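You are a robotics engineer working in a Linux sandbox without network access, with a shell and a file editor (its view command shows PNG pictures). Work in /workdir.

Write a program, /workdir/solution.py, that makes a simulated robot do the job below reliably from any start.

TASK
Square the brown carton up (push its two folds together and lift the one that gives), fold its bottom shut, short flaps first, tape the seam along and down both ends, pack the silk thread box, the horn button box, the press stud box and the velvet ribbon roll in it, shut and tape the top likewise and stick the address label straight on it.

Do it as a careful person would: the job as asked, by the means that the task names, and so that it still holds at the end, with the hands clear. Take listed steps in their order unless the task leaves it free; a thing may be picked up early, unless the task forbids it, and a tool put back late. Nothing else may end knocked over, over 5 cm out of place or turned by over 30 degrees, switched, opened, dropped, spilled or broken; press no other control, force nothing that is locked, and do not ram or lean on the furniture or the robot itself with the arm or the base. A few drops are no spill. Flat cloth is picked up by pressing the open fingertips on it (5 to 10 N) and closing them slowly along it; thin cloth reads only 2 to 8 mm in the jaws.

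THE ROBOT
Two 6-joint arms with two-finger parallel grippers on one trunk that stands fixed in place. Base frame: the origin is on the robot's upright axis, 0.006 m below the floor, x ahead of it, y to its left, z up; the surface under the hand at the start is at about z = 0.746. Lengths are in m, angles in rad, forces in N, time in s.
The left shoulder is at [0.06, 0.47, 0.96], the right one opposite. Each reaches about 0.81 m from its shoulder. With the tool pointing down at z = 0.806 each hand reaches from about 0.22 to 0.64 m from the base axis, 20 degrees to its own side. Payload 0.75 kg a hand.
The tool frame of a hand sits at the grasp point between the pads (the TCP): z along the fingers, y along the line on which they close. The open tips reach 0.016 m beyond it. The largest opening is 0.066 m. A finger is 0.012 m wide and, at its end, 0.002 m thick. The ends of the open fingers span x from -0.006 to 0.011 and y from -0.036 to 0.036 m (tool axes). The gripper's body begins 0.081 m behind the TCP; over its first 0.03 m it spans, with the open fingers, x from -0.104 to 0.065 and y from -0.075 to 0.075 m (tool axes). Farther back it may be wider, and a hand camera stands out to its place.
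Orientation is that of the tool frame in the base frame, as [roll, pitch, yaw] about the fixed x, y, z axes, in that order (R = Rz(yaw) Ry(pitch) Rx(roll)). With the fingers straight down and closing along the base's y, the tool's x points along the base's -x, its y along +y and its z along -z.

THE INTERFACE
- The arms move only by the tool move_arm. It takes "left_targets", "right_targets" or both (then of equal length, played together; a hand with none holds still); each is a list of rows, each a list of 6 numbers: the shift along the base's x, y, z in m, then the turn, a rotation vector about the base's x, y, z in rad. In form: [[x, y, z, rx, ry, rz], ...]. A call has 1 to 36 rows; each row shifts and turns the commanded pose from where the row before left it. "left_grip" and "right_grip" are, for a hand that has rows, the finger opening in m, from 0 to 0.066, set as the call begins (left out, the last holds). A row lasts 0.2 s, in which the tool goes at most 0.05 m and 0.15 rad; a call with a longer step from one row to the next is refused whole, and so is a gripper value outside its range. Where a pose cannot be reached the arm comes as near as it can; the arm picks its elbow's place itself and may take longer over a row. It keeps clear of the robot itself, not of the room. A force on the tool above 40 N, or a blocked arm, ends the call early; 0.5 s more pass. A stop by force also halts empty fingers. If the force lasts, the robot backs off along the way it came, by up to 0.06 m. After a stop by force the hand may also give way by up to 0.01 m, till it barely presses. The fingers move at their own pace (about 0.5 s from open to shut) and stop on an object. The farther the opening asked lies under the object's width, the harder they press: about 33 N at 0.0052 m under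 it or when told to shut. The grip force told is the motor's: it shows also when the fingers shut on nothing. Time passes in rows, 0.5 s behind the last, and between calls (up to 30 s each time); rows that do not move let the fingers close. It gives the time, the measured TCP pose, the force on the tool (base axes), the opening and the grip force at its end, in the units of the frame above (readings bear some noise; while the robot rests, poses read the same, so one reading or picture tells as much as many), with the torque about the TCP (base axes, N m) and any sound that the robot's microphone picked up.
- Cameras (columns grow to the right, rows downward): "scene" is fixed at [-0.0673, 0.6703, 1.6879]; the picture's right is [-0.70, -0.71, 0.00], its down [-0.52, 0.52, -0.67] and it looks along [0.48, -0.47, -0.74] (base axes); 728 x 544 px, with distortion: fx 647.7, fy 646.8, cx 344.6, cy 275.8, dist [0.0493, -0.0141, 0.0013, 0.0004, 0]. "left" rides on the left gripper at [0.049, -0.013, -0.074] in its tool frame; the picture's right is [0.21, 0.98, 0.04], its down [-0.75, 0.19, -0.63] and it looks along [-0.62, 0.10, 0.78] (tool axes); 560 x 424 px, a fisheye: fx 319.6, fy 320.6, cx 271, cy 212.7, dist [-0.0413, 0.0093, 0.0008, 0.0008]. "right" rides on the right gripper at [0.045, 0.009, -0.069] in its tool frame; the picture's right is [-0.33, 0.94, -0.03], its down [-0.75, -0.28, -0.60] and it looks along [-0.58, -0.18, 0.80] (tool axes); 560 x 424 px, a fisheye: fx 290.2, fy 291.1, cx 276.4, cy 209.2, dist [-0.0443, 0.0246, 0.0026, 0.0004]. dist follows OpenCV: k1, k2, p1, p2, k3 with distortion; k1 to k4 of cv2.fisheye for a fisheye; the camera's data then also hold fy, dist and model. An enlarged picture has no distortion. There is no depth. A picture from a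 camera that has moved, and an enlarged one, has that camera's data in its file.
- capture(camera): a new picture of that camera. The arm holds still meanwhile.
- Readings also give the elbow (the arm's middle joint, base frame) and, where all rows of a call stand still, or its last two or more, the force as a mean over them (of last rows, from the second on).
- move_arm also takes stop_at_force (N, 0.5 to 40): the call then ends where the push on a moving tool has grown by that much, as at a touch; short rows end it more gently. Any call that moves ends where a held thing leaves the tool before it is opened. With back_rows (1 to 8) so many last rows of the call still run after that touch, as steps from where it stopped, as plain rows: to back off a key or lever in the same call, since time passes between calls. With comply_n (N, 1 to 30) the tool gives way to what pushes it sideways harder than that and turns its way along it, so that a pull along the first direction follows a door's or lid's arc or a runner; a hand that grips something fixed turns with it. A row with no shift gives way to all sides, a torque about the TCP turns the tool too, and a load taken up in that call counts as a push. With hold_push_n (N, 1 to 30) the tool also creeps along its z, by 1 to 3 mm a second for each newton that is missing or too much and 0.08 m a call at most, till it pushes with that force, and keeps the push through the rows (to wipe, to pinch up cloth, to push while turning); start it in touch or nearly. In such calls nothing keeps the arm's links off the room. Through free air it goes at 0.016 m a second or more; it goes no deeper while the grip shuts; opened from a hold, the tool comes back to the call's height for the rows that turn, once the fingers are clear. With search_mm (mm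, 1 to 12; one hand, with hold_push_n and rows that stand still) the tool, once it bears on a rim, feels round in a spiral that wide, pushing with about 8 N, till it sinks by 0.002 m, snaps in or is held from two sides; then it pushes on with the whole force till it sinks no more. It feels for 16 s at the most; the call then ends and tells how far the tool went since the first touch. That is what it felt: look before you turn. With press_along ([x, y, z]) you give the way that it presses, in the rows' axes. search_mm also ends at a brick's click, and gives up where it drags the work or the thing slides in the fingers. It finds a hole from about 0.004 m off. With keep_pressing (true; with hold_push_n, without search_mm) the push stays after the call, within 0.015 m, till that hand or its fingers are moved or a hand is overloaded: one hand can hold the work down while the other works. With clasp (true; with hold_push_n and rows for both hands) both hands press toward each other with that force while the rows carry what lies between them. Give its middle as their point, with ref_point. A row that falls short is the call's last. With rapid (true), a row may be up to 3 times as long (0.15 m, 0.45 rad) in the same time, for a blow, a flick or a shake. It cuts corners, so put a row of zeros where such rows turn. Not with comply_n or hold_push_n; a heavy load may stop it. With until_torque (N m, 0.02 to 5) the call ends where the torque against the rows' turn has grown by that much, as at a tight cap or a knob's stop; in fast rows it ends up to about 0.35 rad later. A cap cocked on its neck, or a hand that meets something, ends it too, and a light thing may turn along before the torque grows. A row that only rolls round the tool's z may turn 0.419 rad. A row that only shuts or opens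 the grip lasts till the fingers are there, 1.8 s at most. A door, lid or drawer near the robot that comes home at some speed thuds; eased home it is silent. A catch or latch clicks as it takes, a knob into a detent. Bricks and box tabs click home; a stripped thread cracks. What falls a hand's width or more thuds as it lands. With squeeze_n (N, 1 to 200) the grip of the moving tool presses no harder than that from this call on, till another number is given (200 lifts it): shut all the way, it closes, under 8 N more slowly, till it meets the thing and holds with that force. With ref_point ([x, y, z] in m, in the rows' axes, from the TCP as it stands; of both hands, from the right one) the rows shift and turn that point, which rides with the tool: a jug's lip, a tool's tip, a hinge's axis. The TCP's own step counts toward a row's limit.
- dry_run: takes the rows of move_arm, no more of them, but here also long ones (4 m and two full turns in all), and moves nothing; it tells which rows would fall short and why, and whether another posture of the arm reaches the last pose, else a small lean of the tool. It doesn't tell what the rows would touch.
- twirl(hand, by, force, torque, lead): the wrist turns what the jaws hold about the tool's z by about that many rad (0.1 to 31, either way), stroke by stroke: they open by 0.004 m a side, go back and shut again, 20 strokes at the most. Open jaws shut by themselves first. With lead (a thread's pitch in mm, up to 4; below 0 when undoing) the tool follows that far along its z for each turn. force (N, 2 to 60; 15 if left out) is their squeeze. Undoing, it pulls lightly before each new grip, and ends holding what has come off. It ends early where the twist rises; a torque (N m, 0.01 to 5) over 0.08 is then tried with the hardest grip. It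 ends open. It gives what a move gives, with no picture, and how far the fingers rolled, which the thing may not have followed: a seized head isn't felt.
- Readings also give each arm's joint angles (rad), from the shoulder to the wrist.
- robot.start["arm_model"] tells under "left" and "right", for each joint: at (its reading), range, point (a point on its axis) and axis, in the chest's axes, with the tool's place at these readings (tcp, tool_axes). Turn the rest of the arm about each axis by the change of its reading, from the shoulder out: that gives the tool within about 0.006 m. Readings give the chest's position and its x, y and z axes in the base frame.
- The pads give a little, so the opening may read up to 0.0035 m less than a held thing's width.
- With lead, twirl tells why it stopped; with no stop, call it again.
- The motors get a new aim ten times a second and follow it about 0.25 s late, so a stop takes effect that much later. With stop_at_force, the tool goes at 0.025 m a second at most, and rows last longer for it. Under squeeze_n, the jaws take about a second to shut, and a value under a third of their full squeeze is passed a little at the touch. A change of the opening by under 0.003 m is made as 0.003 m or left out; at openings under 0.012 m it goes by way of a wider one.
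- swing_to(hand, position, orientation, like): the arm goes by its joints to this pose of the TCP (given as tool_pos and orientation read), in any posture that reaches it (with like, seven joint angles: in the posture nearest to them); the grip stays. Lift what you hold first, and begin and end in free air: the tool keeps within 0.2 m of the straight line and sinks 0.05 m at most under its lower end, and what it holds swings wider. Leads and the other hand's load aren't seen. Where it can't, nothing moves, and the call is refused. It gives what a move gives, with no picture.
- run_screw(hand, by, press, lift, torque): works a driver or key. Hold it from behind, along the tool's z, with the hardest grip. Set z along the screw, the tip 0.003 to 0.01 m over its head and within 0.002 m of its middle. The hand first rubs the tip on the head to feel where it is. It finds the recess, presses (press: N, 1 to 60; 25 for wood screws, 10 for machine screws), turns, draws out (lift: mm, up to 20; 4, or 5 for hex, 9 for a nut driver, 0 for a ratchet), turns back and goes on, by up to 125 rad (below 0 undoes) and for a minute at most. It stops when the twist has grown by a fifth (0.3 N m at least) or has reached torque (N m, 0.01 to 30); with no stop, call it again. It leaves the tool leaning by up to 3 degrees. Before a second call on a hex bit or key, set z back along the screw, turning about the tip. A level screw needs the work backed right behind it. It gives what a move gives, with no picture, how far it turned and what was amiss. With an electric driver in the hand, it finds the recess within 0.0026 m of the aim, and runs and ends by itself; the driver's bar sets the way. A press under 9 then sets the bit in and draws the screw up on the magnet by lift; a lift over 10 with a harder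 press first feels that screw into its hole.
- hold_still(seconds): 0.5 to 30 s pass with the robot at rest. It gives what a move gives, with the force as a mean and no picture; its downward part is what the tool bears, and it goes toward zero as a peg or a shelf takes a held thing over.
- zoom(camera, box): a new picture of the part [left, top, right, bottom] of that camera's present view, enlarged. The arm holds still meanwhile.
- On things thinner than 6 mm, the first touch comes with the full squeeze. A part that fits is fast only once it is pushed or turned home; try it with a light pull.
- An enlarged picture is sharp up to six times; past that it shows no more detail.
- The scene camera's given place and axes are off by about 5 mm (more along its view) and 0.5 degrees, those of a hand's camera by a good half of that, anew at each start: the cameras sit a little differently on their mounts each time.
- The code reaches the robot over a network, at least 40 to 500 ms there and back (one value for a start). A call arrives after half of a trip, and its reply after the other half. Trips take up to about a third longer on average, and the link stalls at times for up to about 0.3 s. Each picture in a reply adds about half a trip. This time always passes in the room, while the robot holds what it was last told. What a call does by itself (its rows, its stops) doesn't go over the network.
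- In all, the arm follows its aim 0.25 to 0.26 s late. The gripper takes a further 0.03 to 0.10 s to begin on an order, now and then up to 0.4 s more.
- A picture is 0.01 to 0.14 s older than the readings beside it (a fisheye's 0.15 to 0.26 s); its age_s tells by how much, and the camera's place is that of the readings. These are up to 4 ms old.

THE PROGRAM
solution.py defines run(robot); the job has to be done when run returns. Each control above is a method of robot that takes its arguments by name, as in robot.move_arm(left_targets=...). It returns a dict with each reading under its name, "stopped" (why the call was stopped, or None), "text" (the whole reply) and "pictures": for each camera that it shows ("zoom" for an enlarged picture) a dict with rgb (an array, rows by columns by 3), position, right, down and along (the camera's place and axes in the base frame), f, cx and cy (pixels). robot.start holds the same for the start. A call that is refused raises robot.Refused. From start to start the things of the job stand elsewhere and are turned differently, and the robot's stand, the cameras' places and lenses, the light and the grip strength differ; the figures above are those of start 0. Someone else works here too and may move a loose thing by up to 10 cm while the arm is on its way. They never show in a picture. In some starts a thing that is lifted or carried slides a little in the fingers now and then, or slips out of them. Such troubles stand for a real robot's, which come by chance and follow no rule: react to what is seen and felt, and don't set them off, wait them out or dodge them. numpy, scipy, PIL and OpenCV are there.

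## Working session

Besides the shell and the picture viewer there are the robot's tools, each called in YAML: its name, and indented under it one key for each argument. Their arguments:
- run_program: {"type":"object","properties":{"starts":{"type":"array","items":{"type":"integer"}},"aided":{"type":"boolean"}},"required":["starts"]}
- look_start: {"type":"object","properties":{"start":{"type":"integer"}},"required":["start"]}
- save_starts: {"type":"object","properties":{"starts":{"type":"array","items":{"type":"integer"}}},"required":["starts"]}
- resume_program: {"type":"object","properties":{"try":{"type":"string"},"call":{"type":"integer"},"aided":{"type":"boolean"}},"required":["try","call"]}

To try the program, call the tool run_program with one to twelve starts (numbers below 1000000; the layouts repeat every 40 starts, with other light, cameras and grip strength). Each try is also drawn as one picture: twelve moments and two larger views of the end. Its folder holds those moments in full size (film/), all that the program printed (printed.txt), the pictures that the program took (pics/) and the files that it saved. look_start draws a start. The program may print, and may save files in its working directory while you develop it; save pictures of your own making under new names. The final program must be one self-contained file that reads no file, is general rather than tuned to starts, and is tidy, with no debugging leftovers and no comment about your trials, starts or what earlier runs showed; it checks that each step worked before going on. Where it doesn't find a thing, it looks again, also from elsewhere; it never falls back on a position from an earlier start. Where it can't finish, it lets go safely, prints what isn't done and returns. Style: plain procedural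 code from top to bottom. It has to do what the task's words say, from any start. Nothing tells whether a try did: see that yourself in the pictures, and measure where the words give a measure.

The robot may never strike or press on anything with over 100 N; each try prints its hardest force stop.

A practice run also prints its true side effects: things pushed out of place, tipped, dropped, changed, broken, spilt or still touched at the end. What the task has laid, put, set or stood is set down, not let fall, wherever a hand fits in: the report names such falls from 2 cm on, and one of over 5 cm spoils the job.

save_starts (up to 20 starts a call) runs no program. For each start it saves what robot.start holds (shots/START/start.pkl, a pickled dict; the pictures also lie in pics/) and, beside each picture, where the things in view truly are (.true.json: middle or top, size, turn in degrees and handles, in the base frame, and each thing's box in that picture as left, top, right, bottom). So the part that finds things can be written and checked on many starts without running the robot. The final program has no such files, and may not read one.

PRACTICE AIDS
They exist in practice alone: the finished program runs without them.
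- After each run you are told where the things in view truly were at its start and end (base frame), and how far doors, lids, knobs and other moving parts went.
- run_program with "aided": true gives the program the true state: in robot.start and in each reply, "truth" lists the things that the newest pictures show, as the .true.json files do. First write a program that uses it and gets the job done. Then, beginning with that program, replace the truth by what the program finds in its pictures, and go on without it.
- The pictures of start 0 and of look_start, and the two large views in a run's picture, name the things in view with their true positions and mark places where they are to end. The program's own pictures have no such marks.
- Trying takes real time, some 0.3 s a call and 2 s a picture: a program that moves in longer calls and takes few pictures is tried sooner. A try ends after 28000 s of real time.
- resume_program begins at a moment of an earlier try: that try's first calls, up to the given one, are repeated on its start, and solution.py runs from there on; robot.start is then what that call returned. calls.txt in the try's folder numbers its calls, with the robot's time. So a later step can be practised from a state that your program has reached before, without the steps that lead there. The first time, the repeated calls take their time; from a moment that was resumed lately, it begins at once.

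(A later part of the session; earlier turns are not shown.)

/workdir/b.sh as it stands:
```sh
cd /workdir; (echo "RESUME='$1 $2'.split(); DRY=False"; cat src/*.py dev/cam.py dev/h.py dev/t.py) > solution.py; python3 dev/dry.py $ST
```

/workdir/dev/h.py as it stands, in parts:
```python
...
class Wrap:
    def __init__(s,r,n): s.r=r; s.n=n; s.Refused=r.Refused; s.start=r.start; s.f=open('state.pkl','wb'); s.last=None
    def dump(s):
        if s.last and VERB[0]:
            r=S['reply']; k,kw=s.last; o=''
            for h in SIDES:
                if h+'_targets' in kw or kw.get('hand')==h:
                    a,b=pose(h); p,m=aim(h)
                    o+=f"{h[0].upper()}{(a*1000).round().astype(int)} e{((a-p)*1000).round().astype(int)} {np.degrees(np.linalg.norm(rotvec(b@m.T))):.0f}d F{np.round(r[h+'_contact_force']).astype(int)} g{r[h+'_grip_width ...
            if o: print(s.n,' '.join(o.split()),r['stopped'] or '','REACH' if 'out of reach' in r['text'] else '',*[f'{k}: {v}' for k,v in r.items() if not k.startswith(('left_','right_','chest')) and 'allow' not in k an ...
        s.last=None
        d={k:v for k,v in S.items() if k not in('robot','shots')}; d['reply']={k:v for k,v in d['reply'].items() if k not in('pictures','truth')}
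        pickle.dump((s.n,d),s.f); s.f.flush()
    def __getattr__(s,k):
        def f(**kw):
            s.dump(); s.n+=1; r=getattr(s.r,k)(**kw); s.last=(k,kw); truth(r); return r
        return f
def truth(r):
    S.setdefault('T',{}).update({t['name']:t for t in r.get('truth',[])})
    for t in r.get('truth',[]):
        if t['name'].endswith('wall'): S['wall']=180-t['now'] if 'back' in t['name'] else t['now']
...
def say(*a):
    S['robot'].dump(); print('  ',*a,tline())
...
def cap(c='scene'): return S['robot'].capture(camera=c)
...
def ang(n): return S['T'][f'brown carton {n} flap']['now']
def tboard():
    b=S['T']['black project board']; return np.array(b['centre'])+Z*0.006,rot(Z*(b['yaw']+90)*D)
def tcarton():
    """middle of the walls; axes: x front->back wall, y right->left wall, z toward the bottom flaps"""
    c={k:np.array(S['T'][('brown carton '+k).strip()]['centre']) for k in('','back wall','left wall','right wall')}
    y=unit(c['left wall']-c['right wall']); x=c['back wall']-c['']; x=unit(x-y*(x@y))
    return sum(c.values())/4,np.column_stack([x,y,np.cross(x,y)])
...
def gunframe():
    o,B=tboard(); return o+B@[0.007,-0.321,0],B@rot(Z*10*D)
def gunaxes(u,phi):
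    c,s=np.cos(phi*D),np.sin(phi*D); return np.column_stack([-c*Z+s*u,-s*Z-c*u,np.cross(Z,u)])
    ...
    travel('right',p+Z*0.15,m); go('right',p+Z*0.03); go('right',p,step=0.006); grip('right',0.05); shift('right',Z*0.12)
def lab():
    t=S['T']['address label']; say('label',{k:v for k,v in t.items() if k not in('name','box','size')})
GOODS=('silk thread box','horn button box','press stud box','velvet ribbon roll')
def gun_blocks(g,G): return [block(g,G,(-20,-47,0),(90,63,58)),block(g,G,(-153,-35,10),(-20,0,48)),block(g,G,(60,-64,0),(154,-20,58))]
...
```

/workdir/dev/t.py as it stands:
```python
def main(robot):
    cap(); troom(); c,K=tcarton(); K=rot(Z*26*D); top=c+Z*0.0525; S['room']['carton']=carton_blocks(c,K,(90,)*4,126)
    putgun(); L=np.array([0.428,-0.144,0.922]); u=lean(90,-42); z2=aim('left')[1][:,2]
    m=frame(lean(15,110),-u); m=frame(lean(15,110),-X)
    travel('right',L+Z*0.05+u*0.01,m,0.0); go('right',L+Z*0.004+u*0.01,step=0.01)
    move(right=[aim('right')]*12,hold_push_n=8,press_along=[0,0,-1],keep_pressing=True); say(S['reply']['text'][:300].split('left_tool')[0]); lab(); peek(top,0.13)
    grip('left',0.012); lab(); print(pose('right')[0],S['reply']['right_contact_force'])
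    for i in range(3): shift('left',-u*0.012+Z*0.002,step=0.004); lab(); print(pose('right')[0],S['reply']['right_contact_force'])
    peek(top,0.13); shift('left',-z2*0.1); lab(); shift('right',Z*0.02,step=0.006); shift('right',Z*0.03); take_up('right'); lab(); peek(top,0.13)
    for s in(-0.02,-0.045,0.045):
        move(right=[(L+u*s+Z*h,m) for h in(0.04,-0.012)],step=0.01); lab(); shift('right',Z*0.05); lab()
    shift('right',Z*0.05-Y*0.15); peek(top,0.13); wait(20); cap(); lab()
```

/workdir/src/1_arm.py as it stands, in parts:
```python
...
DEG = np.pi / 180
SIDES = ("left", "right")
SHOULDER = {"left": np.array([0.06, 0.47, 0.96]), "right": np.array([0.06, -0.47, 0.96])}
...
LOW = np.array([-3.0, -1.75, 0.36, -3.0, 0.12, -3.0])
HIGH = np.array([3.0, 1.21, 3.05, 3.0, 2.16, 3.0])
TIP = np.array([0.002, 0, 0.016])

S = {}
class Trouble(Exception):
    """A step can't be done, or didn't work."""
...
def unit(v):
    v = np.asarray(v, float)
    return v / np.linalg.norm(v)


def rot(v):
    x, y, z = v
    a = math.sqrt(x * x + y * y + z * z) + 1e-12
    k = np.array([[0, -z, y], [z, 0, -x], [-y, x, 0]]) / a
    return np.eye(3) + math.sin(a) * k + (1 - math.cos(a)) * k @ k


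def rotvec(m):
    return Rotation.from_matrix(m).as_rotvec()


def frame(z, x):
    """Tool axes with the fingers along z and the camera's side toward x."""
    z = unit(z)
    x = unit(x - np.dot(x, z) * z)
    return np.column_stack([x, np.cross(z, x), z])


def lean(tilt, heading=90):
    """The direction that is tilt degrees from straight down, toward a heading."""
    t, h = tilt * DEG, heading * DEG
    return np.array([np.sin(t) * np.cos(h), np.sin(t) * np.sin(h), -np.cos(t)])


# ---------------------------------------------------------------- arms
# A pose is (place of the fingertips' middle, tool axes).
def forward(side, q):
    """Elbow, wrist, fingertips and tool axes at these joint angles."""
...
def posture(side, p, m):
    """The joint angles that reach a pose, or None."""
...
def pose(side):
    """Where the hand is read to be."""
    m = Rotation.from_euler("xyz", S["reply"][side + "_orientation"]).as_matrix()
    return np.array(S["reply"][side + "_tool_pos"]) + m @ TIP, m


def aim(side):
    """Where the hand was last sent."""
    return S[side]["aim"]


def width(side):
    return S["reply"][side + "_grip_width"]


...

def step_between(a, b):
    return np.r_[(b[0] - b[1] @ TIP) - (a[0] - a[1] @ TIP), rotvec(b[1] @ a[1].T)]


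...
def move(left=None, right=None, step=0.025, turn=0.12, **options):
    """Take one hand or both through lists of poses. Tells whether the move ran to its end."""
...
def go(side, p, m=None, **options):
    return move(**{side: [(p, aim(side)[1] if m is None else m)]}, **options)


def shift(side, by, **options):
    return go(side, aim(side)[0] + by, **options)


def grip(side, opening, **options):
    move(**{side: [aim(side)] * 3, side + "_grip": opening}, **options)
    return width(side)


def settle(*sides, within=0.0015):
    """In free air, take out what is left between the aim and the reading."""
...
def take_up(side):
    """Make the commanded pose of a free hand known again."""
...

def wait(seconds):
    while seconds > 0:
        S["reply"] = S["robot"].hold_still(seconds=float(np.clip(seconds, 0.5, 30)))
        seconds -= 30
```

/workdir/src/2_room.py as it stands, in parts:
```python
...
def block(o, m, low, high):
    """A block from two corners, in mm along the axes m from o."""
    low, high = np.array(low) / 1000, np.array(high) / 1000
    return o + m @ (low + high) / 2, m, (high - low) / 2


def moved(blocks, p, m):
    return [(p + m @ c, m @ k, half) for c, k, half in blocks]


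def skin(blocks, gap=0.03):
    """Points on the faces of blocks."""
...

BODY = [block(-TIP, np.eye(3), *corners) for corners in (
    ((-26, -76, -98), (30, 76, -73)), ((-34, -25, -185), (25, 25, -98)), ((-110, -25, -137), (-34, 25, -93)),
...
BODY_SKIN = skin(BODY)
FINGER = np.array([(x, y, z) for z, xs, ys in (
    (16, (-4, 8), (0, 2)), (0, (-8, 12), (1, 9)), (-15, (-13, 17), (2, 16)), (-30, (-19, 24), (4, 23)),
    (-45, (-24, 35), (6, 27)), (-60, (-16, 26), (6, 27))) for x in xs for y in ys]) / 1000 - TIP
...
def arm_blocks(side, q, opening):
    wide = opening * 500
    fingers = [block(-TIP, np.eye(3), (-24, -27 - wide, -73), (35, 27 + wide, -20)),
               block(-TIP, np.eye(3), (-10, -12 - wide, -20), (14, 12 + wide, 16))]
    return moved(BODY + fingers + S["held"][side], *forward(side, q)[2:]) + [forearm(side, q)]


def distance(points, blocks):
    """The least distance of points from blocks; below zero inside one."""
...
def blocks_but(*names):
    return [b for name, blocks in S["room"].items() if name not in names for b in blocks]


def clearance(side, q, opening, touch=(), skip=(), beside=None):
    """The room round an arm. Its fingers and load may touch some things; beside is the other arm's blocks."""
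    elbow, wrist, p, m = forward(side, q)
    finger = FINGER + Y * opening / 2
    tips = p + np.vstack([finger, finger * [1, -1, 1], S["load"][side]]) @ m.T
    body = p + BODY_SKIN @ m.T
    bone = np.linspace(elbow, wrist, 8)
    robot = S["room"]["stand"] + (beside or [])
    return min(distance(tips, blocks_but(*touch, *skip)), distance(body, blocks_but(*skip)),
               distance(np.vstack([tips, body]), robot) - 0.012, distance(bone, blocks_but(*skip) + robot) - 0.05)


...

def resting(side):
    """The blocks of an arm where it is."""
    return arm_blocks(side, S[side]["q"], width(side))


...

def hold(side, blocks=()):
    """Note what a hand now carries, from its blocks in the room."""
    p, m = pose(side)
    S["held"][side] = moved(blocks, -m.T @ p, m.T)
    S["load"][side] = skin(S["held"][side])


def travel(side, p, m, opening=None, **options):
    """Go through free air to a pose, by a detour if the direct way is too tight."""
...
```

```bash
cd /workdir && python3 - <<'E'
s=open('src/1_arm.py').read()
a=s.index("def lean("); b=s.index("# ---------------------------------------------------------------- arms")
lean=s[a:b]
s=s[:a]+'''def spin(axis, degrees):
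    return rot(axis * degrees * DEG)


def tool(tilt, heading, roll):
    """Tool axes that are tilted from straight down toward a heading; at roll 0 the camera is underneath."""
    return spin(Z, heading) @ spin(Y, 180 - tilt) @ spin(Z, roll)


def heading_of(v):
    return math.atan2(v[1], v[0]) / DEG


'''+s[b:]
s=s.replace("TIP = np","STIFFNESS = np.array([150, 265, 227, 60, 100, 10])\nTIP = np")
s=s.replace('''def step_between(''','''def pushing(side, p, m, force):
    """The pose to aim at so that the fingertips, held up at p, push with a force."""
    q = posture(side, p, m)
    if q is None:
        return p, m
    torque = np.array([(forward(side, q + d)[2] - p) @ force for d in np.eye(6) * 1e-5]) / 1e-5
    return forward(side, np.clip(q + torque / STIFFNESS, LOW + 0.001, HIGH - 0.001))[2:]


def step_between(''')
s=s.replace('''def wait(''','''def pin(side, force):
    """Press down, and keep pressing till the hand is moved."""
    move(**{side: [aim(side)] * 18}, hold_push_n=force, press_along=[0, 0, -1], keep_pressing=True)


def unpin(side):
    shift(side, Z * 0.075, step=0.008)
    take_up(side)


def wait(''')
open('src/1_arm.py','w').write(s)
h=open('dev/h.py').read()
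h=h[:h.index("def gunaxes(")]+lean+'''def lab():
    t=S['T']['address label']; say('label',t['centre'],t['yaw'],t['tilt'],t['foot_top_z'])
'''
h=h.replace("if o: print(s.n","if o and not s.mid: print(s.n").replace("s.last=None\n    def dump","s.last=None; s.mid=False\n    def dump")
h=h.replace("s.last=(k,kw); truth(r)","s.last=(k,kw); s.mid=len(kw.get('left_targets',kw.get('right_targets',[])))==36 and not r['stopped']; truth(r)")
open('dev/h.py','w').write(h)
r=open('src/2_room.py').read()
a=r.index("def clearance("); b=r.index("def resting(")
r=r[:a]+'''def clearance(side, q, opening, touch=(), skip=(), near=(), beside=()):
    """The room round an arm. Its fingers and load may meet what touch names and the blocks near;
    beside are the other arm's blocks."""
    elbow, wrist, p, m = forward(side, q)
    finger = FINGER + Y * opening / 2
    tips = p + np.vstack([finger, finger * [1, -1, 1], S["load"][side]]) @ m.T
    body = p + BODY_SKIN @ m.T
    things, robot = blocks_but(*skip), [*STAND, *beside]
    return min(distance(tips, blocks_but(*touch, *skip)), distance(body, [*things, *near]),
               distance(np.vstack([tips, body]), robot) - 0.012,
               distance(np.linspace(elbow, wrist, 8), things + robot) - 0.05)


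def slack(q):
    """How far the joints are from their ends, as a length to compare with a clearance."""
    return min((q - LOW).min(), (HIGH - q).min()) * 0.1


def margin(side, poses, opening=0.0, near=None, **options):
    """The least room that an arm has along poses; below zero if it can't go there."""
    qs = []
    for at in poses:
        q = posture(side, *at)
        if q is None or (qs and np.abs(q - qs[-1]).max() > 2):
            return -1.0
        qs.append(q)
    least = min(map(slack, qs))
    for q, blocks in zip(qs, near or [()] * len(qs)):
        least = min(least, clearance(side, q, opening, near=blocks, **options))
        if least < 0:
            break
    return least


'''+r[b:]
r=r.replace("BODY = [block","STAND = [block(np.zeros(3), np.eye(3), *corners) for corners in (\n    ((-300, -650, 600), (200, 650, 820)), ((-150, -40, 800), (0, 40, 1600)))]\nBODY = [block")
r=r.replace('''def hold(side, blocks=()):
    """Note what a hand now carries, from its blocks in the room."""
    p, m = pose(side)
''','''def choose_pair(what, options, way, score, opening=0.0, enough=0.015):
    """An option for each hand, such that both have room and their ways keep apart."""
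    good = {}
    for side in SIDES:
        good[side] = []
        for option in options[side]:
            room = min(score(side, option), enough)
            if room > 0:
                good[side].append((room, option, [posture(side, *at) for at in way(side, option)]))
            if sum(found[0] >= enough for found in good[side]) >= 25:
                break

    def together(pair):
        left, right = pair
        apart = min(clearance("left", a, 0.0, skip=S["room"], beside=arm_blocks("right", b, opening))
                    for a, b in zip(left[2], right[2]))
        return min(left[0], right[0], apart)

    ranked = [list(enumerate(sorted(good[side], key=lambda found: -found[0])[:25])) for side in SIDES]
    pairs = sorted(product(*ranked), key=lambda pair: pair[0][0] + pair[1][0])
    left, right = choose(what, ((a[1], b[1]) for a, b in pairs), together, enough)
    return {"left": left[1], "right": right[1]}


def hold(side, blocks=(), at=None):
    """Note what a hand carries, from its blocks in the room while the hand is at a pose."""
    p, m = at or pose(side)
''')
open('src/2_room.py','w').write(r)
E
cat > src/3_things.py <<'E'


# ---------------------------------------------------------------- the things of the job
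# The standing carton has x across the seam, y along it and z up, from the middle of its walls.
# Its walls and upper flaps count round from +x; a flap's angle is 0 upright and 90 shut.

HALF = np.array([0.0765, 0.1065])
HINGE = np.array([0.0505, 0.0465])
FLAP, CARD = 0.075, 0.0035
LID = HINGE[0] + CARD / 2
GOODS = ("silk thread box", "horn button box", "press stud box", "velvet ribbon roll")
HANDLE, ROLLER, ROLLER_RADIUS = np.array([-0.036, -0.017, 0.016]), np.array([0.141, -0.051, 0.029]), 0.012


def wall_axes(k, i):
    return k @ spin(Z, 90 * i)


def flap_frame(c, k, i, angle):
    """The middle of a flap's crease, and axes with x out of its outer face and z toward its edge."""
    m = wall_axes(k, i)
    return c + m @ [HALF[i % 2], 0, HINGE[i % 2]], m @ spin(Y, -angle)


def flap_block(c, k, i, angle):
    wide = HALF[1 - i % 2] * 1000 - 1
    return block(*flap_frame(c, k, i, angle), (-2, -wide, 0), (2, wide, FLAP * 1000))


def wall_blocks(c, k, depth):
    out, wide, high = (1000 * np.tile(v, 2) for v in (HALF, HALF[::-1], HINGE))
    return [block(c, wall_axes(k, i), (out[i] - 2, -wide[i], -depth * 1000), (out[i] + 2, wide[i], high[i]))
            for i in range(4)]


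def note_carton(c, k, flaps):
    S["carton"], S["flaps"] = (c, k), list(flaps)
    S["room"]["walls"] = wall_blocks(c, k, c[2] - S["board"][0][2])
    for i, name in enumerate(("long flaps", "short flaps")):
        S["room"][name] = [flap_block(c, k, j, flaps[j]) for j in (i, i + 2)]


def tube_block(c, k):
    return c, k, np.r_[HALF + CARD / 2, HINGE[0] + FLAP]


def gun_blocks(g, m):
    return [block(g, m, *corners) for corners in (
        ((-20, -24, 0), (90, 40, 58)), ((3, -47, 0), (67, 63, 58)), ((-153, -32, 12), (-20, -2, 46)),
        ((60, -63, 0), (153, -25, 58)))]
E
cat > src/5_job.py <<'E'


# ---------------------------------------------------------------- picking and putting

def rest(*sides):
    """Take hands out of the way."""
    for side in sides:
        sign = 1 if side == "left" else -1
        travel(side, np.array([0.3, sign * 0.42, 1.0]), tool(0, 0, 0))


def grasps(name):
    """Poses in which to take one of the goods, the upright ones first."""
    c, k, half = S["room"][name][0]
    turns = range(0, 360, 30) if "roll" in name else (0, 180)
    leans = sorted(product(range(-40, 41, 10), range(-24, 25, 8)), key=lambda v: abs(v[0]) + 2 * abs(v[1]))
    for (pitch, bank), turn in product(leans, turns):
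        m = k @ spin(Z, turn) @ spin(X, bank) @ spin(Y, 180 + pitch)
        yield c + Z * (half[2] - 0.01) + m[:, 2] * (0.007 + half[1] * math.sin(abs(bank) * DEG) / 2), m


def in_jaws(name, at):
    """The block of one of the goods once the jaws have squared it to themselves."""
    c, k, half = S["room"][name][0]
    across = at[1][:, 1]
    along = unit(np.cross(across, Z))
    return c, np.column_stack([along, across, np.cross(along, across)]), half


def from_above(p, m):
    return [(p - m[:, 2] * 0.03 + Z * 0.04, m), (p - m[:, 2] * 0.03, m), (p, m)]


def grasp_margin(side, name, at):
    return margin(side, from_above(*at), 0.066, touch=("board", name))


def lowered(side, spot, m):
    """The pose, with these tool axes, in which what the hand holds comes down on a spot."""
    c, k, half = S["held"][side][0]
    return spot + Z * (np.abs((m @ k)[2]) @ half) - m @ c, m


def pick(side, name):
    """Take one of the goods, looking at it again from just above."""
    for _ in range(4):
        at = choose(f"take the {name}", grasps(name), lambda at: grasp_margin(side, name, at), 0.008)
        travel(side, *from_above(*at)[0], 0.066)
        before = S["room"][name][0]
        find_good(name, side)
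        c, k, half = S["room"][name][0]
        if np.linalg.norm(c - before[0]) > 0.015:
            continue
        at = min(grasps(name), key=lambda new: np.abs(new[1] - at[1]).sum())
        go(side, *from_above(*at)[1])
        settle(side)
        go(side, *at, step=0.008)
        if abs(grip(side, 0.0, squeeze_n=12) - 2 * half[1]) < 0.008:
            hold(side, [in_jaws(name, at)], at)
            del S["room"][name]
            shift(side, Z * 0.05, step=0.012)
            return
        grip(side, 0.066)
        go(side, *from_above(*at)[0])
    raise Trouble(f"the {name} can't be gripped")


def let_go(side, name):
    """Open the jaws a little, and note where what they held now stands."""
    c, k, half = moved(S["held"][side], *pose(side))[0]
    foot = c - Z * (np.abs(k[2]) @ half)
    grip(side, min(0.066, width(side) + 0.012))
    hold(side)
    S["room"][name] = [(foot + Z * half[2], spin(Z, heading_of(k[:, 0])), half)]


def set_down(side, name, spots, suits):
    """Put what a hand holds on the first of these spots where it suits what comes next."""
    o, _ = S["board"]
    held = S["held"][side][0]
    leans = sorted(product(range(-20, 21, 10), repeat=2), key=np.linalg.norm)[:21]

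    def options():
        for spot, turn in product(spots, range(0, 180, 30)):
            S["room"][name] = [(spot + Z * held[2][2], spin(Z, turn), held[2])]
            fits = distance(skin(S["room"][name], 0.015), blocks_but(name, "board")) > 0.02 and suits()
            del S["room"][name]
            for (pitch, bank), back in product(leans if fits else [], (0, 180)):
                yield lowered(side, spot, spin(Z, turn + back) @ spin(X, bank) @ spin(Y, pitch) @ held[1].T)

    p, m = choose(f"set the {name} down", options(), lambda at: grasp_margin(side, name, at), 0.008)
    travel(side, p + Z * 0.05, m)
    go(side, p - Z * 0.002, step=0.01)
    let_go(side, name)
    move(**{side: from_above(p, m)[1::-1]}, step=0.015)


def board_spots(cost):
    """Places all over the board's top, the cheapest first."""
    o, b = S["board"]
    return sorted((o + b @ [x, y, 0] for x, y in product(np.arange(-0.145, 0.15, 0.02), np.arange(-0.385, 0.4, 0.02))), key=cost)


def move_aside(name, suits):
    """Put one of the goods where it is not in the way."""
    was = S["room"][name][0][0]
    side = max(SIDES, key=lambda s: max(min(grasp_margin(s, name, at), 0.008) for at in grasps(name)))
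    pick(side, name)
    set_down(side, name, board_spots(lambda p: np.linalg.norm(p - was) + 0.8 * np.linalg.norm(p - SHOULDER[side])), suits)


# ---------------------------------------------------------------- squaring up

def fold_arc(fold, m, angle):
    """Where the right fold is, from its place when flat, once the end walls stand at an angle."""
    a, flat = angle * DEG, 2 * DEG
    return fold + 0.15 * (m[:, 1] * (math.cos(flat) - math.cos(a)) + Z * (math.sin(a) - math.sin(flat)))


def left_fold_way(option):
    o, k = S["flat"]
    x, m = option
    return [(o + k @ [x, y, z], k @ m) for y, z in ((0.04, 0.09), (0.016, 0.02), (0.016, 0), (-0.012, 0))]


def left_fold_margin(option, skip=()):
    return margin("left", left_fold_way(option), touch=("board", "walls"), skip=skip)


def left_fold_options():
    return [(x, tool(tilt, -90 + turn, roll)) for xs in ((-0.025, 0, -0.04, 0.025), (-0.075, -0.1))
            for tilt, turn, x, roll in product((23, 30, 38), (0, 15, -15, 30), xs, (180, 0))]


def make_room():
    """Move goods that are in the way of the left hand at its fold, or of the standing carton."""
    def in_way(option):
        return [name for name in GOODS if left_fold_margin(option, set(GOODS) - {name}) < 0.006]

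    def off_work_place(name):
        return distance(skin(S["room"][name]), [tube_block(*S["place"])]) > 0.03

    possible = [option for option in left_fold_options() if left_fold_margin(option, GOODS) > 0.008]
    if not possible:
        raise Trouble("the carton's left fold is out of reach")
    option = min(possible, key=lambda option: len(in_way(option)))
    for name in GOODS:
        if name in in_way(option) or not off_work_place(name):
            move_aside(name, lambda: off_work_place(name) and left_fold_margin(option, set(S["room"]) - {name}) > 0.008
                       and distance(skin(S["room"][name]), arm_blocks("left", posture("left", *left_fold_way(option)[2]), 0)) > 0.015)


def square_up():
    """Push the two folds together, lift the right one and crease the walls beyond upright."""
    o, k = S["flat"]
    y = k[:, 1]
    option = choose("reach the left fold", left_fold_options(), left_fold_margin, 0.01)
    (over_left, left_axes), _, (left, _), _ = left_fold_way(option)
    fold = o + k @ [max(option[0], -0.04), -0.366, 0.006]
    right = fold - y * 0.012 - Z * 0.006

    def right_way(m):
        return [(right + Z * 0.09, m), (right, m)] + [(fold_arc(fold, k, a), m) for a in (30, 60, 100, 138)]

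    right_axes = choose("reach the right fold", (k @ tool(tilt, 90 + turn, roll) for tilt, turn, roll in
                                                 product((25, 20, 30), (0, -15, 15, -30), (180, 0))),
                        lambda m: margin("right", right_way(m), touch=("board", "walls")), 0.01)
    travel("left", over_left, left_axes, 0.0)
    travel("right", right + Z * 0.09, right_axes, 0.0)
    move([(left + Z * 0.02, left_axes)], [(right + Z * 0.02, right_axes)])
    settle(*SIDES)
    move([(left - Z * 0.008, left_axes)], [(right - Z * 0.008, right_axes)], step=0.006)
    left[2], right[2] = pose("left")[0][2], pose("right")[0][2]
    fold[2] = right[2] + 0.006
    move([(left - Z * 0.003, left_axes)], [(right + Z * 0.006, right_axes)])
    settle("right", within=0.0007)
    stop = left - y * 0.012 - Z * 0.004
    line = unit((stop - fold) * [1, 1, 0])

    def push(stages, step=0.006):
        move([pushing("left", stop, left_axes, -line * force) for _, force in stages],
             [pushing("right", fold_arc(fold, k, a), right_axes, line * force) for a, force in stages], step=step)

    push([(2, force) for force in (0, 4, 8, 12, 15)], 0.004)
    push([(a, np.interp(a, [6, 12, 25], [15, 11, 6])) for a in (3, 4, 5, 6, 7, 9, 12, 15, 20, 25)])
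    push([(a, np.interp(a, [25, 50], [6, 3])) for a in range(30, 61, 5)])
    go("left", over_left + y * 0.01)
    move(right=[(fold_arc(fold, k, a) + y * 0.003 - Z * 0.002, right_axes) for a in range(63, 139, 5)], step=0.007)
    wait(10)
    move(right=[(fold_arc(fold, k, a) + Z * 0.004, right_axes) for a in (125, 110, 95, 85, 70, 60)], step=0.02)
    shift("right", Z * 0.06 - y * 0.02)
    return o + k @ [0, -HALF[1], HALF[0] + CARD / 2], k @ spin(Y, -90)


def work_place():
    """Where the carton is to stand: on the board, clear of gun and feeder, and handy for both arms."""
    o, b = S["board"]
    for spot in board_spots(lambda p: np.linalg.norm((p[:2] - [0.39, -0.15]) * [1.2, 1])):
        c = spot + Z * (HINGE[0] + FLAP)
        k = spin(Z, np.interp(c[1], [-0.35, -0.05], [15, 50]))
        points = skin([tube_block(c, k)])
        if (np.all(np.abs((points - o) @ b)[:, :2] < [0.19, 0.43])
                and distance(points, S["room"]["gun"] + S["room"]["feeder"] + S["room"]["label"]) > 0.085):
            return c, k
    raise Trouble("there is no place for the carton")


def stand_up(c, k):
    """Take the lying carton by its upper bottom flap and stand it on its top flaps at the work place."""
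    S["room"]["walls"] = [tube_block(c, k)]
    goal, goal_axes = S["place"]
    turn = rotvec(goal_axes @ k.T)

    def carried(at, part):
        m = rot(turn * part) @ k
        middle = c + (goal - c) * part
        middle[2] = S["board"][0][2] + np.abs(m[2]) @ tube_block(c, k)[2] + 0.03
        return middle + m @ k.T @ (at[0] - c), m @ k.T @ at[1]

    def way(at):
        p, m = at
        return [(p - m[:, 2] * 0.045, m), at] + [carried(at, part) for part in np.linspace(0, 1, 10)]

    def pinches():
        for pitch, yaw, sign in product((9, 18), (0, 15, 30, -15), (1, -1)):
            z = k @ spin(X, yaw) @ spin(Y, pitch) @ -Z
            yield c + k @ [HALF[0] - 0.003, 0, HINGE[0] + FLAP - 0.02], frame(z, sign * np.cross(z, Z))

    at = choose("stand the carton up", pinches(), lambda at: margin("right", way(at), 0.04, skip=("walls",)))
    poses = way(at)
    travel("right", *poses[0], 0.04)
    settle("right")
    go("right", *at, step=0.01)
    if grip("right", 0.0, squeeze_n=200) < 0.0008:
        raise Trouble("the carton's flap was missed")
    move(right=poses[2:], step=0.012)
    settle("right")
    shift("right", -Z * 0.031, step=0.006)
    grip("right", 0.03)
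    shift("right", Z * 0.045)
    note_carton(goal, goal_axes, [0] * 4)


# ---------------------------------------------------------------- flaps

def sweep_flaps(long, goal, seconds):
    """Turn two facing flaps to an angle, one hand on each so that their pushes cancel, and crease them there."""
    c, k = S["carton"]
    index = {"left": 0, "right": 2} if long else {"left": 1, "right": 3}
    name = "long flaps" if long else "short flaps"
    face = 1 if goal > 0 else -1
    start = face * min(face * S["flaps"][i] for i in index.values())
    first = start - face * 22

    def point(side, along, angle):
        hinge, m = flap_frame(c, k, index[side], angle)
        reach = np.interp(abs(angle - start), [20, 80], [0.06, 0.052])
        return hinge + m @ [face * 0.005, 0, reach] + k[:, 1] * along

    def entry(side, along):
        p = point(side, along, first)
        out = wall_axes(k, index[side])[:, 0] * (0.035 if first < -45 else 0)
        return [np.r_[(p + out)[:2], c[2] + LID + FLAP + 0.025], p + out]

    angles = np.linspace(first, goal, 7)

    def score(side, option):
        flaps = [[flap_block(c, k, i, face * max(face * a, face * start)) for i in index.values()]
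                 for a in [first, first, *angles]]
        return margin(side, way(side, option), near=flaps, skip=(name,), touch=("walls", "short flaps") if long and face > 0 else ())

    def way(side, option, angles=angles):
        along, m = option
        return [(p, m) for p in entry(side, along) + [point(side, along, a) for a in angles]]

    turns = {"left": (-90, -110, -70, -130, -50), "right": (90, 70, 110, 50, 130)}
    if long:
        turns = ({"left": (-115, -135, -90, -70), "right": (45, 20, 70, 0, 90)} if face > 0 else
                 {"left": (-90, -70, -50, -105), "right": (90, 110, 70, 135)})
    plan = None
    for along in ((0, 0.03, 0.06) if face > 0 else (0.06, 0.03, 0.075)) if long else (0,):
        options = {side: [(along, k @ tool(tilt, turn, roll)) for tilt, turn, roll in
                          product((35, 25, 45, 55, 65, 15, 75), turns[side], (0, 180, 90, -90))] for side in SIDES}
        try:
            plan = choose_pair(f"fold the {name}", options, way, score)
            break
        except Trouble:
            continue
    if plan is None:
        raise Trouble(f"there is no room to fold the {name}")
    fine = np.linspace(first, goal, int(abs(goal - first) / 8) + 2)
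    ways = {side: way(side, plan[side], fine) for side in SIDES}
    for side in SIDES[::-1]:
        travel(side, *ways[side][0], 0.0)
    move(**{side: ways[side][1:3] for side in SIDES}, step=0.015)
    settle(*SIDES)
    move(**{side: ways[side][3:] for side in SIDES}, step=0.01)
    wait(seconds)
    back = [i for i, a in enumerate(fine, 2) if face * a > face * goal * 0.35][::-1]
    move(**{side: [ways[side][i] for i in back] + [(ways[side][back[-1]][0] + Z * 0.05, plan[side][1])] for side in SIDES}, step=0.015)
    flaps = [0.58 * goal if i in index.values() else a for i, a in enumerate(S["flaps"])]
    note_carton(c, k, flaps)


def crease_in(i):
    """Press a short flap well down into the carton, so that it stays nearly shut."""
    c, k = S["carton"]
    hinge, m = flap_frame(c, k, i, 0)

    def way(option):
        across, axes = option
        return [(hinge + m @ [-inward, 0, up] + k[:, 0] * across, axes) for inward, up in
                ((0.036, 0.1), (0.036, 0.04), (0.035, 0), (0.03, -0.02), (0.025, -0.029))]

    options = [(-sign * across, k @ spin(Y, sign * pitch) @ spin(X, bank) @ frame(-Z, sign * X)) for bank, (pitch, across), sign in
               product((0, 8, -8, 16, -16), ((12, 0.028), (8, 0.02), (16, 0.036)), (1, -1))]
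    poses = way(choose("crease a short flap", options, lambda option: margin("right", way(option), touch=("walls",), skip=("short flaps",))))
    travel("right", *poses[0], 0.0)
    go("right", *poses[1])
    settle("right")
    move(right=poses[2:], step=0.006)
    wait(10)
    move(right=poses[2::-1], step=0.02)
    S["flaps"][i] = 82
    note_carton(c, k, S["flaps"])


def fold_shut():
    """Fold the short flaps in, then the long ones over them."""
    find_carton()
    sweep_flaps(False, 90, 1)
    rest("left")
    for i in (3, 1):
        find_carton()
        crease_in(i)
    find_carton()
    sweep_flaps(True, 95, 10)
    rest("right", "left")
    find_carton()


# ---------------------------------------------------------------- taping

def gun_grasp():
    g, m = S["gun"]
    return g + m @ HANDLE, m @ tool(30, 0, 180)


def take_gun():
    p, m = gun_grasp()
    travel("right", p + Z * 0.09, m, 0.05)
    find_gun()
    p, m = gun_grasp()
    go("right", p + Z * 0.05, m)
    settle("right")
    go("right", p, step=0.008)
    if not 0.017 < grip("right", 0.0, squeeze_n=200) < 0.027:
        raise Trouble("the tape gun's handle was missed")
    g, axes = S["gun"]
    sagged = p, axes @ tool(33, 0, 180)
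    hold("right", S["room"].pop("gun"), sagged)
    S["roller"] = sagged[1].T @ (g + axes @ ROLLER - p), sagged[1].T @ axes
    move(right=[(p + Z * 0.03, m)], step=0.006)
    shift("right", Z * 0.1)


def put_gun_back():
    p, m = gun_grasp()
    travel("right", p + Z * 0.1, m)
    go("right", p + Z * 0.03)
    settle("right")
    go("right", p, step=0.006)
    grip("right", 0.05)
    hold("right")
    S["room"]["gun"] = gun_blocks(*S["gun"])
    shift("right", Z * 0.09)


def roller_at(along, up, lean):
    """The hand's pose for the roller's middle at a place over the seam (mm), the handle trailing by lean."""
    c, k = S["carton"]
    offset, gun = S["roller"]
    m = k @ spin(X, lean) @ np.column_stack([-Z, -Y, -X]) @ gun.T
    return c + k @ [0, along / 1000, LID + up / 1000] - m @ offset, m


def roll_on(*stops, step=0.006):
    """Lead the roller through stops; tells what was heard."""
    move(right=[roller_at(*stop) for stop in stops], step=step, turn=0.06)
    return str(S["reply"].get("heard") or "")


def tape():
    """Lay one strip up the right end, along the seam and down the left end, while the left hand holds the carton."""
    take_gun()
    c, k = S["carton"]
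    top = c + Z * LID
    end = (HALF[1] + CARD / 2 + ROLLER_RADIUS) * 1000

    def press_down(what, options, opening, stops, lift):
        gun = [b for stop in stops for b in arm_blocks("right", posture("right", *roller_at(*stop)), 0.022)]
        p, m = choose(what, options, lambda at: margin("left", [(at[0] + Z * lift, at[1]), at, (at[0] - Z * 0.005, at[1])], opening,
                                                       touch=("walls",), skip=("long flaps", "short flaps"), beside=gun))
        travel("left", p + Z * lift, m, opening)
        settle("left")
        go("left", p - Z * 0.006, step=0.008)
        pin("left", 10)

    travel("right", *roller_at(-end - 40, -30, 0))
    find_roller()
    press_down("hold the flaps shut", [(top + k @ [0, y, 0], k @ tool(tilt, -90 + turn, roll)) for y, turn, tilt, roll in
                                       product((0.05, 0.065, 0.08), (0, 12, -12), (30, 40, 20, 50), (0, 180))],
               0.066, [(-end, -30, 0), (-30, 12, 0)], 0.075)
    note_carton(c, k, [90] * 4)
    roll_on((-end - 12, -40, 0))
    settle("right")
    for depth in range(4, 33, 4):
        if "rip" in roll_on((depth - end, -40, 0)):
            break
    roll_on((depth + 3 - end, -40, 0), (depth + 3 - end, -12, 0))
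    roll_on((-end - 4, -6, 0), (-end - 4, 26, 0), (-100, 26, 0), step=0.01)
    roll_on((-100, 1, 0), (-30, 1, 0))
    unpin("left")
    press_down("hold the carton down", [(top + k @ [x, y, 0], k @ tool(tilt, turn, roll)) for y, x, tilt, turn, roll in
                                        product((0.02, 0.045, 0.07), (0.056, 0.064), (40, 50, 30, 60, 70), (-135, -120, -150, -105), (180, 0, 90, -90))],
               0.0, [(-30, 12, 0), (20, 12, -10), (60, 12, -20), (110, 12, -30), (end, -40, -55)], 0.03)
    roll_on((20, 1, -10), (60, 1, -20), (112, 2, -30))
    roll_on((end + 10, 26, -45), (end + 20, 15, -55), (end + 16, -14, -55), step=0.01)
    settle("right")
    for depth in range(4, 41, 4):
        if "rip" in roll_on((end - depth, -14, -55)):
            break
    roll_on((end - depth - 3, -14, -55), (end - depth - 3, -42, -55))
    for lean in (-35, -25, -18):
        if "snap" in roll_on((end - depth + 4, -42, lean)):
            break
    roll_on((end + 25, -42, lean), (end + 25, 50, lean), (0, 70, -10), (-end, 70, 0), step=0.02)
    unpin("left")
    put_gun_back()


# ---------------------------------------------------------------- turning over and packing

def turn_over():
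    """Clasp the carton by its ends and roll it over with the right hand, about the left fingertips."""
    c, k = S["carton"]
    floor = S["board"][0][2]
    tall = c[2] + LID - floor
    axle = np.r_[c[:2], floor + tall / 2]
    goal, goal_axes = S["place"]
    goal = np.r_[goal[:2], axle[2]]
    carton = ("walls", "long flaps", "short flaps")

    def stages(yaw):
        """The axle's middle, the carton's axes, how far it is lifted and how far it is rolled."""
        high, mid = (axle + goal) / 2 + Z * 0.1, heading_of(goal_axes[:, 0]) + yaw
        up = [(axle + (high - axle) * t, spin(Z, heading_of(k[:, 0]) * (1 - u) + mid * u), u, 0) for t, u in ((0, 0), (0.4, 0), (0.7, 0.4), (1, 1))]
        down = [(goal + (high - goal) * t, spin(Z, mid - yaw * (1 - u)), u, 180) for t, u in ((0.7, 0.4), (0.4, 0), (0, 0))]
        return up + [(high, spin(Z, mid), 1, a) for a in range(30, 181, 30)] + down

    def way(side, option):
        yaw, tilt, turn, roll = option
        if side == "left":
            poses = [(p + m[:, 1] * (HALF[1] + 0.005), m @ tool(tilt, -90 + turn, roll)) for p, m, _, _ in stages(yaw)]
        else:
            poses = [(p - m[:, 1] * (HALF[1] + 0.006 - 0.004 * u), m @ tool(tilt + (90 - tilt) * u, 90, roll + turn * a)) for p, m, u, a in stages(yaw)]
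        out = 0.018 if side == "left" else -0.018
        (a, first), (b, last) = poses[0], poses[-1]
        return [(a + k[:, 1] * out, first), *poses, (b + goal_axes[:, 1] * out * 1.5, last)]

    def score(side, option):
        near = [[(p, m @ spin(Y, a), np.r_[HALF, tall / 2])] for p, m, _, a in stages(option[0])]
        return margin(side, way(side, option), 0.06 * (side == "right"), near=[near[0], *near, near[-1]], skip=carton)

    plan = None
    for yaw in (-20, -35, -10, 0):
        options = {"left": [(yaw, *v) for v in product((50, 60, 40, 70), (0, 15, -15, 30, -30), (0, 180, 90, -90))],
                   "right": [(yaw, *v) for v in product((50, 60, 42), (1, -1), (0, 180))]}
        try:
            plan = choose_pair("turn the carton over", options, way, score, 0.06)
            break
        except Trouble:
            continue
    if plan is None:
        raise Trouble("there is no room to turn the carton over")
    ways = {side: way(side, plan[side]) for side in SIDES}
    travel("left", *ways["left"][0], 0.0)
    travel("right", *ways["right"][0], 0.06)
    settle(*SIDES)
    clasped = {side: [pushing(side, *at, stage[1][:, 1] * sign * 9) for at, stage in zip(ways[side][1:], stages(yaw))]
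               for side, sign in zip(SIDES, (-1, 1))}
    move(**{side: [ways[side][1], clasped[side][0]] for side in SIDES}, step=0.005)
    move(**{side: clasped[side][1:4] for side in SIDES}, step=0.01, turn=0.07)
    move(**{side: clasped[side][4:-3] for side in SIDES}, turn=0.1)
    move(**{side: clasped[side][-3:] for side in SIDES}, step=0.008, turn=0.07)
    move(**{side: ways[side][-2:] for side in SIDES}, step=0.006)
    note_carton(np.r_[goal[:2], floor + LID], goal_axes, [0] * 4)


def fetch(name):
    """Get one of the goods into the right hand; the left one brings it over if it lies too far."""
    def handy():
        return max(grasp_margin("right", name, at) for at in list(grasps(name))[:10 * (6 if "roll" in name else 1)]) > 0.008

    if not handy():
        pick("left", name)
        spots = board_spots(lambda p: max(np.linalg.norm(p - SHOULDER["left"]) - 0.03, np.linalg.norm(p - SHOULDER["right"])))
        set_down("left", name, spots[:250], handy)
        rest("left")
    pick("right", name)


def pack(name, x, y):
    """Set one of the goods down on the carton's floor, at a place given in its axes."""
    fetch(name)
    c, k = S["carton"]
    spot = c + k @ [x, y, 2 * CARD - LID]

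    def way(m):
        p, m = lowered("right", spot, m)
        inward = k @ [-x, -y, 0] * 0.3
        return [(p + inward + Z * 0.19, m), (p + inward + Z * 0.1, m), (p + inward / 2 + Z * 0.05, m), (p + Z * 0.03, m), (p, m)]

    leans = sorted(product(range(-30, 31, 5), repeat=2), key=np.linalg.norm)
    options = [k @ spin(Z, turn) @ spin(X, bank) @ spin(Y, pitch) @ S["held"]["right"][0][1].T for (pitch, bank), turn in product(leans, (0, 180))]

    def score(m):
        return min(margin("right", way(m), width("right") + 0.012, touch=S["room"]),
                   margin("right", way(m), width("right") + 0.012, touch=("board",)) + 0.008)

    poses = way(choose(f"pack the {name}", options, score, 0.012))
    travel("right", *poses[0])
    move(right=poses[1:3], step=0.02)
    settle("right")
    move(right=poses[3:], step=0.008)
    let_go("right", name)
    move(right=[(poses[-1][0] - poses[-1][1][:, 2] * 0.025, poses[-1][1]), *poses[1::-1]], step=0.015)


# ---------------------------------------------------------------- the label

def stick_label():
    """Peel the label off its feeder with the left hand, lay it along the seam and press it on with the right."""
    edge, b = find_label()
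    c, k = S["carton"]
    top = c + Z * LID

    def taking(option):
        tilt, turn, roll = option
        m = b @ spin(Y, tilt) @ tool(90, turn, roll)
        p = edge + b[:, 0] * 0.014
        return [(p - m[:, 2] * 0.04 + Z * 0.05, m), (p - m[:, 2] * 0.035, m), (p, m), (p + Z * 0.04 - b[:, 0] * 0.012, m), (p + Z * 0.11, m)]

    def laying(option):
        tilt, turn, roll = option
        m = k @ spin(Z, -90) @ spin(Y, tilt) @ tool(90, turn, roll)
        return [(top + k @ [0, y, z], m) for y, z in ((0.055, 0.11), (0.055, 0.06), (0.055, 0.016), (0.1, 0.022), (0.13, 0.07))]

    options = [((take, turn, roll), (lay, turn, roll)) for turn, take, lay, roll in product((0, -15, 15, -30), (20, 28, 36), (35, 42, 50, 28), (90, -90))]
    take, lay = choose("stick the label on", options, lambda both: min(
        margin("left", taking(both[0]), 0.024, touch=("label", "feeder")),
        margin("left", laying(both[1]), 0.012, touch=("walls", "long flaps", "short flaps"))))
    poses = taking(take)
    travel("left", *poses[0], 0.024)
    go("left", *poses[1])
    settle("left")
    go("left", *poses[2], step=0.006)
    grip("left", 0.0, squeeze_n=200)
    move(left=poses[3:], step=0.005)
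    del S["room"]["label"]
    p, m = aim("left")
    hold("left", [block(p, b @ spin(Y, take[0] + 15), (0, -38, -10), (105, 38, 10))])
    poses = laying(lay)
    travel("left", *poses[0])
    settle("left")
    move(left=poses[1:3], step=0.006)
    hold("left")

    def dab(y, m):
        return [(top + k @ [0, y, z], m) for z in (0.04, -0.01, 0.04)]

    m = choose("press the label on", (k @ tool(*v) for v in product((20, 30, 10), (90, 60, 120, 30), (0, 180, 90, -90))),
               lambda m: margin("right", dab(-0.01, m)[:2], touch=("walls", "long flaps", "short flaps"), beside=resting("left")))
    travel("right", *dab(-0.01, m)[0], 0.0)
    go("right", top + k @ [0, -0.01, 0], step=0.008)
    pin("right", 8)
    grip("left", 0.012)
    move(left=poses[3:], step=0.005)
    rest("left")
    unpin("right")
    for y in (0.015, 0.04, 0.06, -0.035):
        move(right=dab(y, m), step=0.01)


def job(stage):
    S["held"] = {side: [] for side in SIDES}
    S["load"] = {side: skin([]) for side in SIDES}
    if stage("survey"):
        for side in SIDES:
            take_up(side)
        survey()
        S["place"] = work_place()
    if stage("room"):
        make_room()
    if stage("square"):
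        find_flat()
        S["lying"] = square_up()
        S["room"]["walls"] = [tube_block(*S["lying"])]
        rest("left")
    if stage("stand"):
        stand_up(*find_lying(*S["lying"]))
    if stage("fold1"):
        fold_shut()
    if stage("tape1"):
        tape()
    if stage("turn"):
        find_carton()
        turn_over()
    if stage("splay"):
        find_carton()
        sweep_flaps(True, -105, 10)
        rest("left")
    for name, (x, y) in zip(GOODS, ((0, -0.066), (0.036, 0), (0, 0.066), (-0.036, 0))):
        if stage(name.split()[0]):
            find_carton()
            pack(name, x, y)
    if stage("fold2"):
        fold_shut()
    if stage("tape2"):
        tape()
    if stage("label"):
        find_carton()
        stick_label()
        rest("right")
    stage("end")
E
cat > dev/aid.py <<'E'

def tblock(n):
    t=S['T'][n]; return [(np.array(t['centre']),rot(Z*t['yaw']*D),np.array(t['size'])/2)]
def survey():
    o,B=S['board']=tboard(); S['gun']=gunframe()
    S['room']={'board':[block(o,B,(-200,-600,-100),(600,600,0))],'feeder':[block(o,B,(42,240,0),(165,360,76))],'label':[block(o,B,(22,262,72),(137,338,77))],
      'leaflet':[block(o+B@[0.2,0,-0.012],B@rot(Y*30*D),(0,-280,0),(100,340,300))],'gun':gun_blocks(*gunframe())}
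    if not DRY and any(n not in S['T'] for n in GOODS+('brown carton left wall',)): rest(*SIDES); cap(); cap('left')
    for n in GOODS:
        if n not in S['T']: S['T'][n]=dict(centre=o+B@[0.09,0.41,0.014],yaw=0,size=[.07,.042,.028]); print('MISSING',n)
        S['room'][n]=tblock(n)
    find_flat()
def find_flat():
    if 'brown carton left wall' in S['T']: S['flat']=flat()
    else: o,B=S['board']; S['flat']=o+B@[0.005,0.18,0],B
    S['room']['walls']=[block(*S['flat'],(-126,-362,0),(126,0,12))]
def find_good(name,side):
    if not DRY:
        cap(side); old=S['room'][name][0]; S['room'][name]=tblock(name)
        if 'roll' in name: c,k,h=S['room'][name][0]; S['room'][name]=[(c,old[1],h)]
        say(name,'off',((S['room'][name][0][0]-old[0])*1000).round(),'tilt',S['T'][name]['tilt'])
def find_lying(c,k):
    if DRY: return c,k
    cap(); c2,K=tcarton(); say('lying off',((c2-c)*1000).round()); return c2,spin(Z,heading_of(K[:,1])-90)@spin(Y,-90)
def find_carton():
    if DRY: return
    cap(); c0,k0=S['carton']; c,K=tcarton(); k=spin(Z,heading_of(K[:,1])-90); up=K[2,2]>0
    fl=[ang(n+(' bottom' if up else ' top')) if f"brown carton {n} {'bottom' if up else 'top'} flap" in S['T'] else 0 for n in (('back','left','front','right') if up else ('front','left','back','right'))]
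    say('carton off',(k0.T@(c-c0)*1000).round(),round(heading_of(k[:,0])-heading_of(k0[:,0])),'up',K[2,2].round(3),np.round(fl)); note_carton(c,k,fl)
def find_gun():
    if DRY: return
    cap('right'); t=S['T']['red tape gun']; S['gun']=np.r_[t['centre'][:2],S['board'][0][2]],spin(Z,t['yaw'])
def find_roller(keep=True):
    if DRY: return
    if keep: cap('right')
    t=S['T']['red tape gun']; p,m=pose('right'); G0=m@S['roller'][1]
    h=np.array(t['handles'][0]) if 'handles' in t else None
    def res(v):
        G=rot(v)@G0; r=[np.arccos(G[2,2])-t['tilt']*D,np.cross(G[:,0],[np.cos(t['yaw']*D),np.sin(t['yaw']*D),0])[2],*(v*0.02)]
        if h is not None: r+=list((h-t['centre']-G@[-0.094,-0.017,0])/0.095)
        else: r+=list(np.cross(G[:,1],G0[:,1])*0.2)
        return r
    s=least_squares(res,np.zeros(3)); G=rot(s.x)@G0; R=t['centre']+G@[0.141,-0.051,0]
    d=np.degrees(rotvec(G0.T@G)).round().astype(int); c,K=S['carton']
    say('gun slip',d,'roller',(K.T@(R-c-Z*LID)*1000).round().astype(int),'off',(K.T@(R-p-m@S['roller'][0])*1000).round().astype(int),'H' if h is not None else '')
    if keep: S['roller']=m.T@(R-p),m.T@G
def find_label():
    o,B=S['board']
    if DRY or 'address label' not in S['T']: return o+B@[0.023,0.3,0.075],B
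    return np.array(S['T']['address label']['centre'])-B[:,0]*0.057,B
STAGES='survey room square stand fold1 tape1 turn splay silk horn press velvet fold2 tape2 label end'.split()
class Done(Exception): pass
def staged(first='survey',last='end'):
    def stage(n):
        if STAGES.index(n)<STAGES.index(first): return False
        S['robot'].dump(); print('STAGE',n,'at',S['robot'].n)
        if STAGES.index(n)>STAGES.index(last): raise Done
        return True
    try: job(stage)
    except Done: pass
_choose=choose
def choose(what,options,score,enough=0.015,least=0.002):
    t=time.time(); b=_choose(what,options,score,enough,least); s=score(b)
    if s<enough or time.time()-t>3: print(f'   TIGHT {what}: {s*1000:.0f} ({time.time()-t:.0f}s)')
    return b
E
sed -i 's#dev/h.py dev/t.py#dev/h.py dev/aid.py dev/t.py#' b.sh
echo "def main(robot): staged()" > dev/t.py
cat > d.sh <<'E'
cd /workdir; for s in $*; do echo "$s: $(V=1 python3 dev/dry.py $s | grep -E 'TIGHT|Trouble|Error|STAGE|END|MISSING' | awk '/STAGE/{st=$2;next}{printf "[%s] %s; ",st,$0}' | sed -E 's/ +/ /g; s/TIGHT //g; s/ \(0s\)//g')"; done
E
time ST=9 sh b.sh; sh d.sh 9
```

```text
12 R[410 -72 834] e[0 0 0] 0d F[0 0 0] g3.0   
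14 R[ 400 -262 870] e[0 0 0] 0d F[0 0 0] g3.0   
15 R[ 399 -282 930] e[0 0 0] 0d F[0 0 0] g3.0   
16 L[ 300 420 1000] e[0 0 0] 0d F[1 0 1] g3.0   
STAGE stand at 16
Traceback (most recent call last):
  File "/workdir/solution.py", line 1182, in run
  File "/workdir/solution.py", line 1287, in main
  File "/workdir/solution.py", line 1280, in staged
  File "/workdir/solution.py", line 1084, in job
  File "/workdir/solution.py", line 702, in stand_up
  File "/workdir/solution.py", line 1284, in choose
  File "/workdir/solution.py", line 346, in choose
Trouble: there is no room to stand the carton up

END 16 51
9: [stand] Trouble: there is no room to stand the carton up; [stand] END 16 51; 
real	0m1.164s
user	0m1.181s
sys	0m0.089s
```

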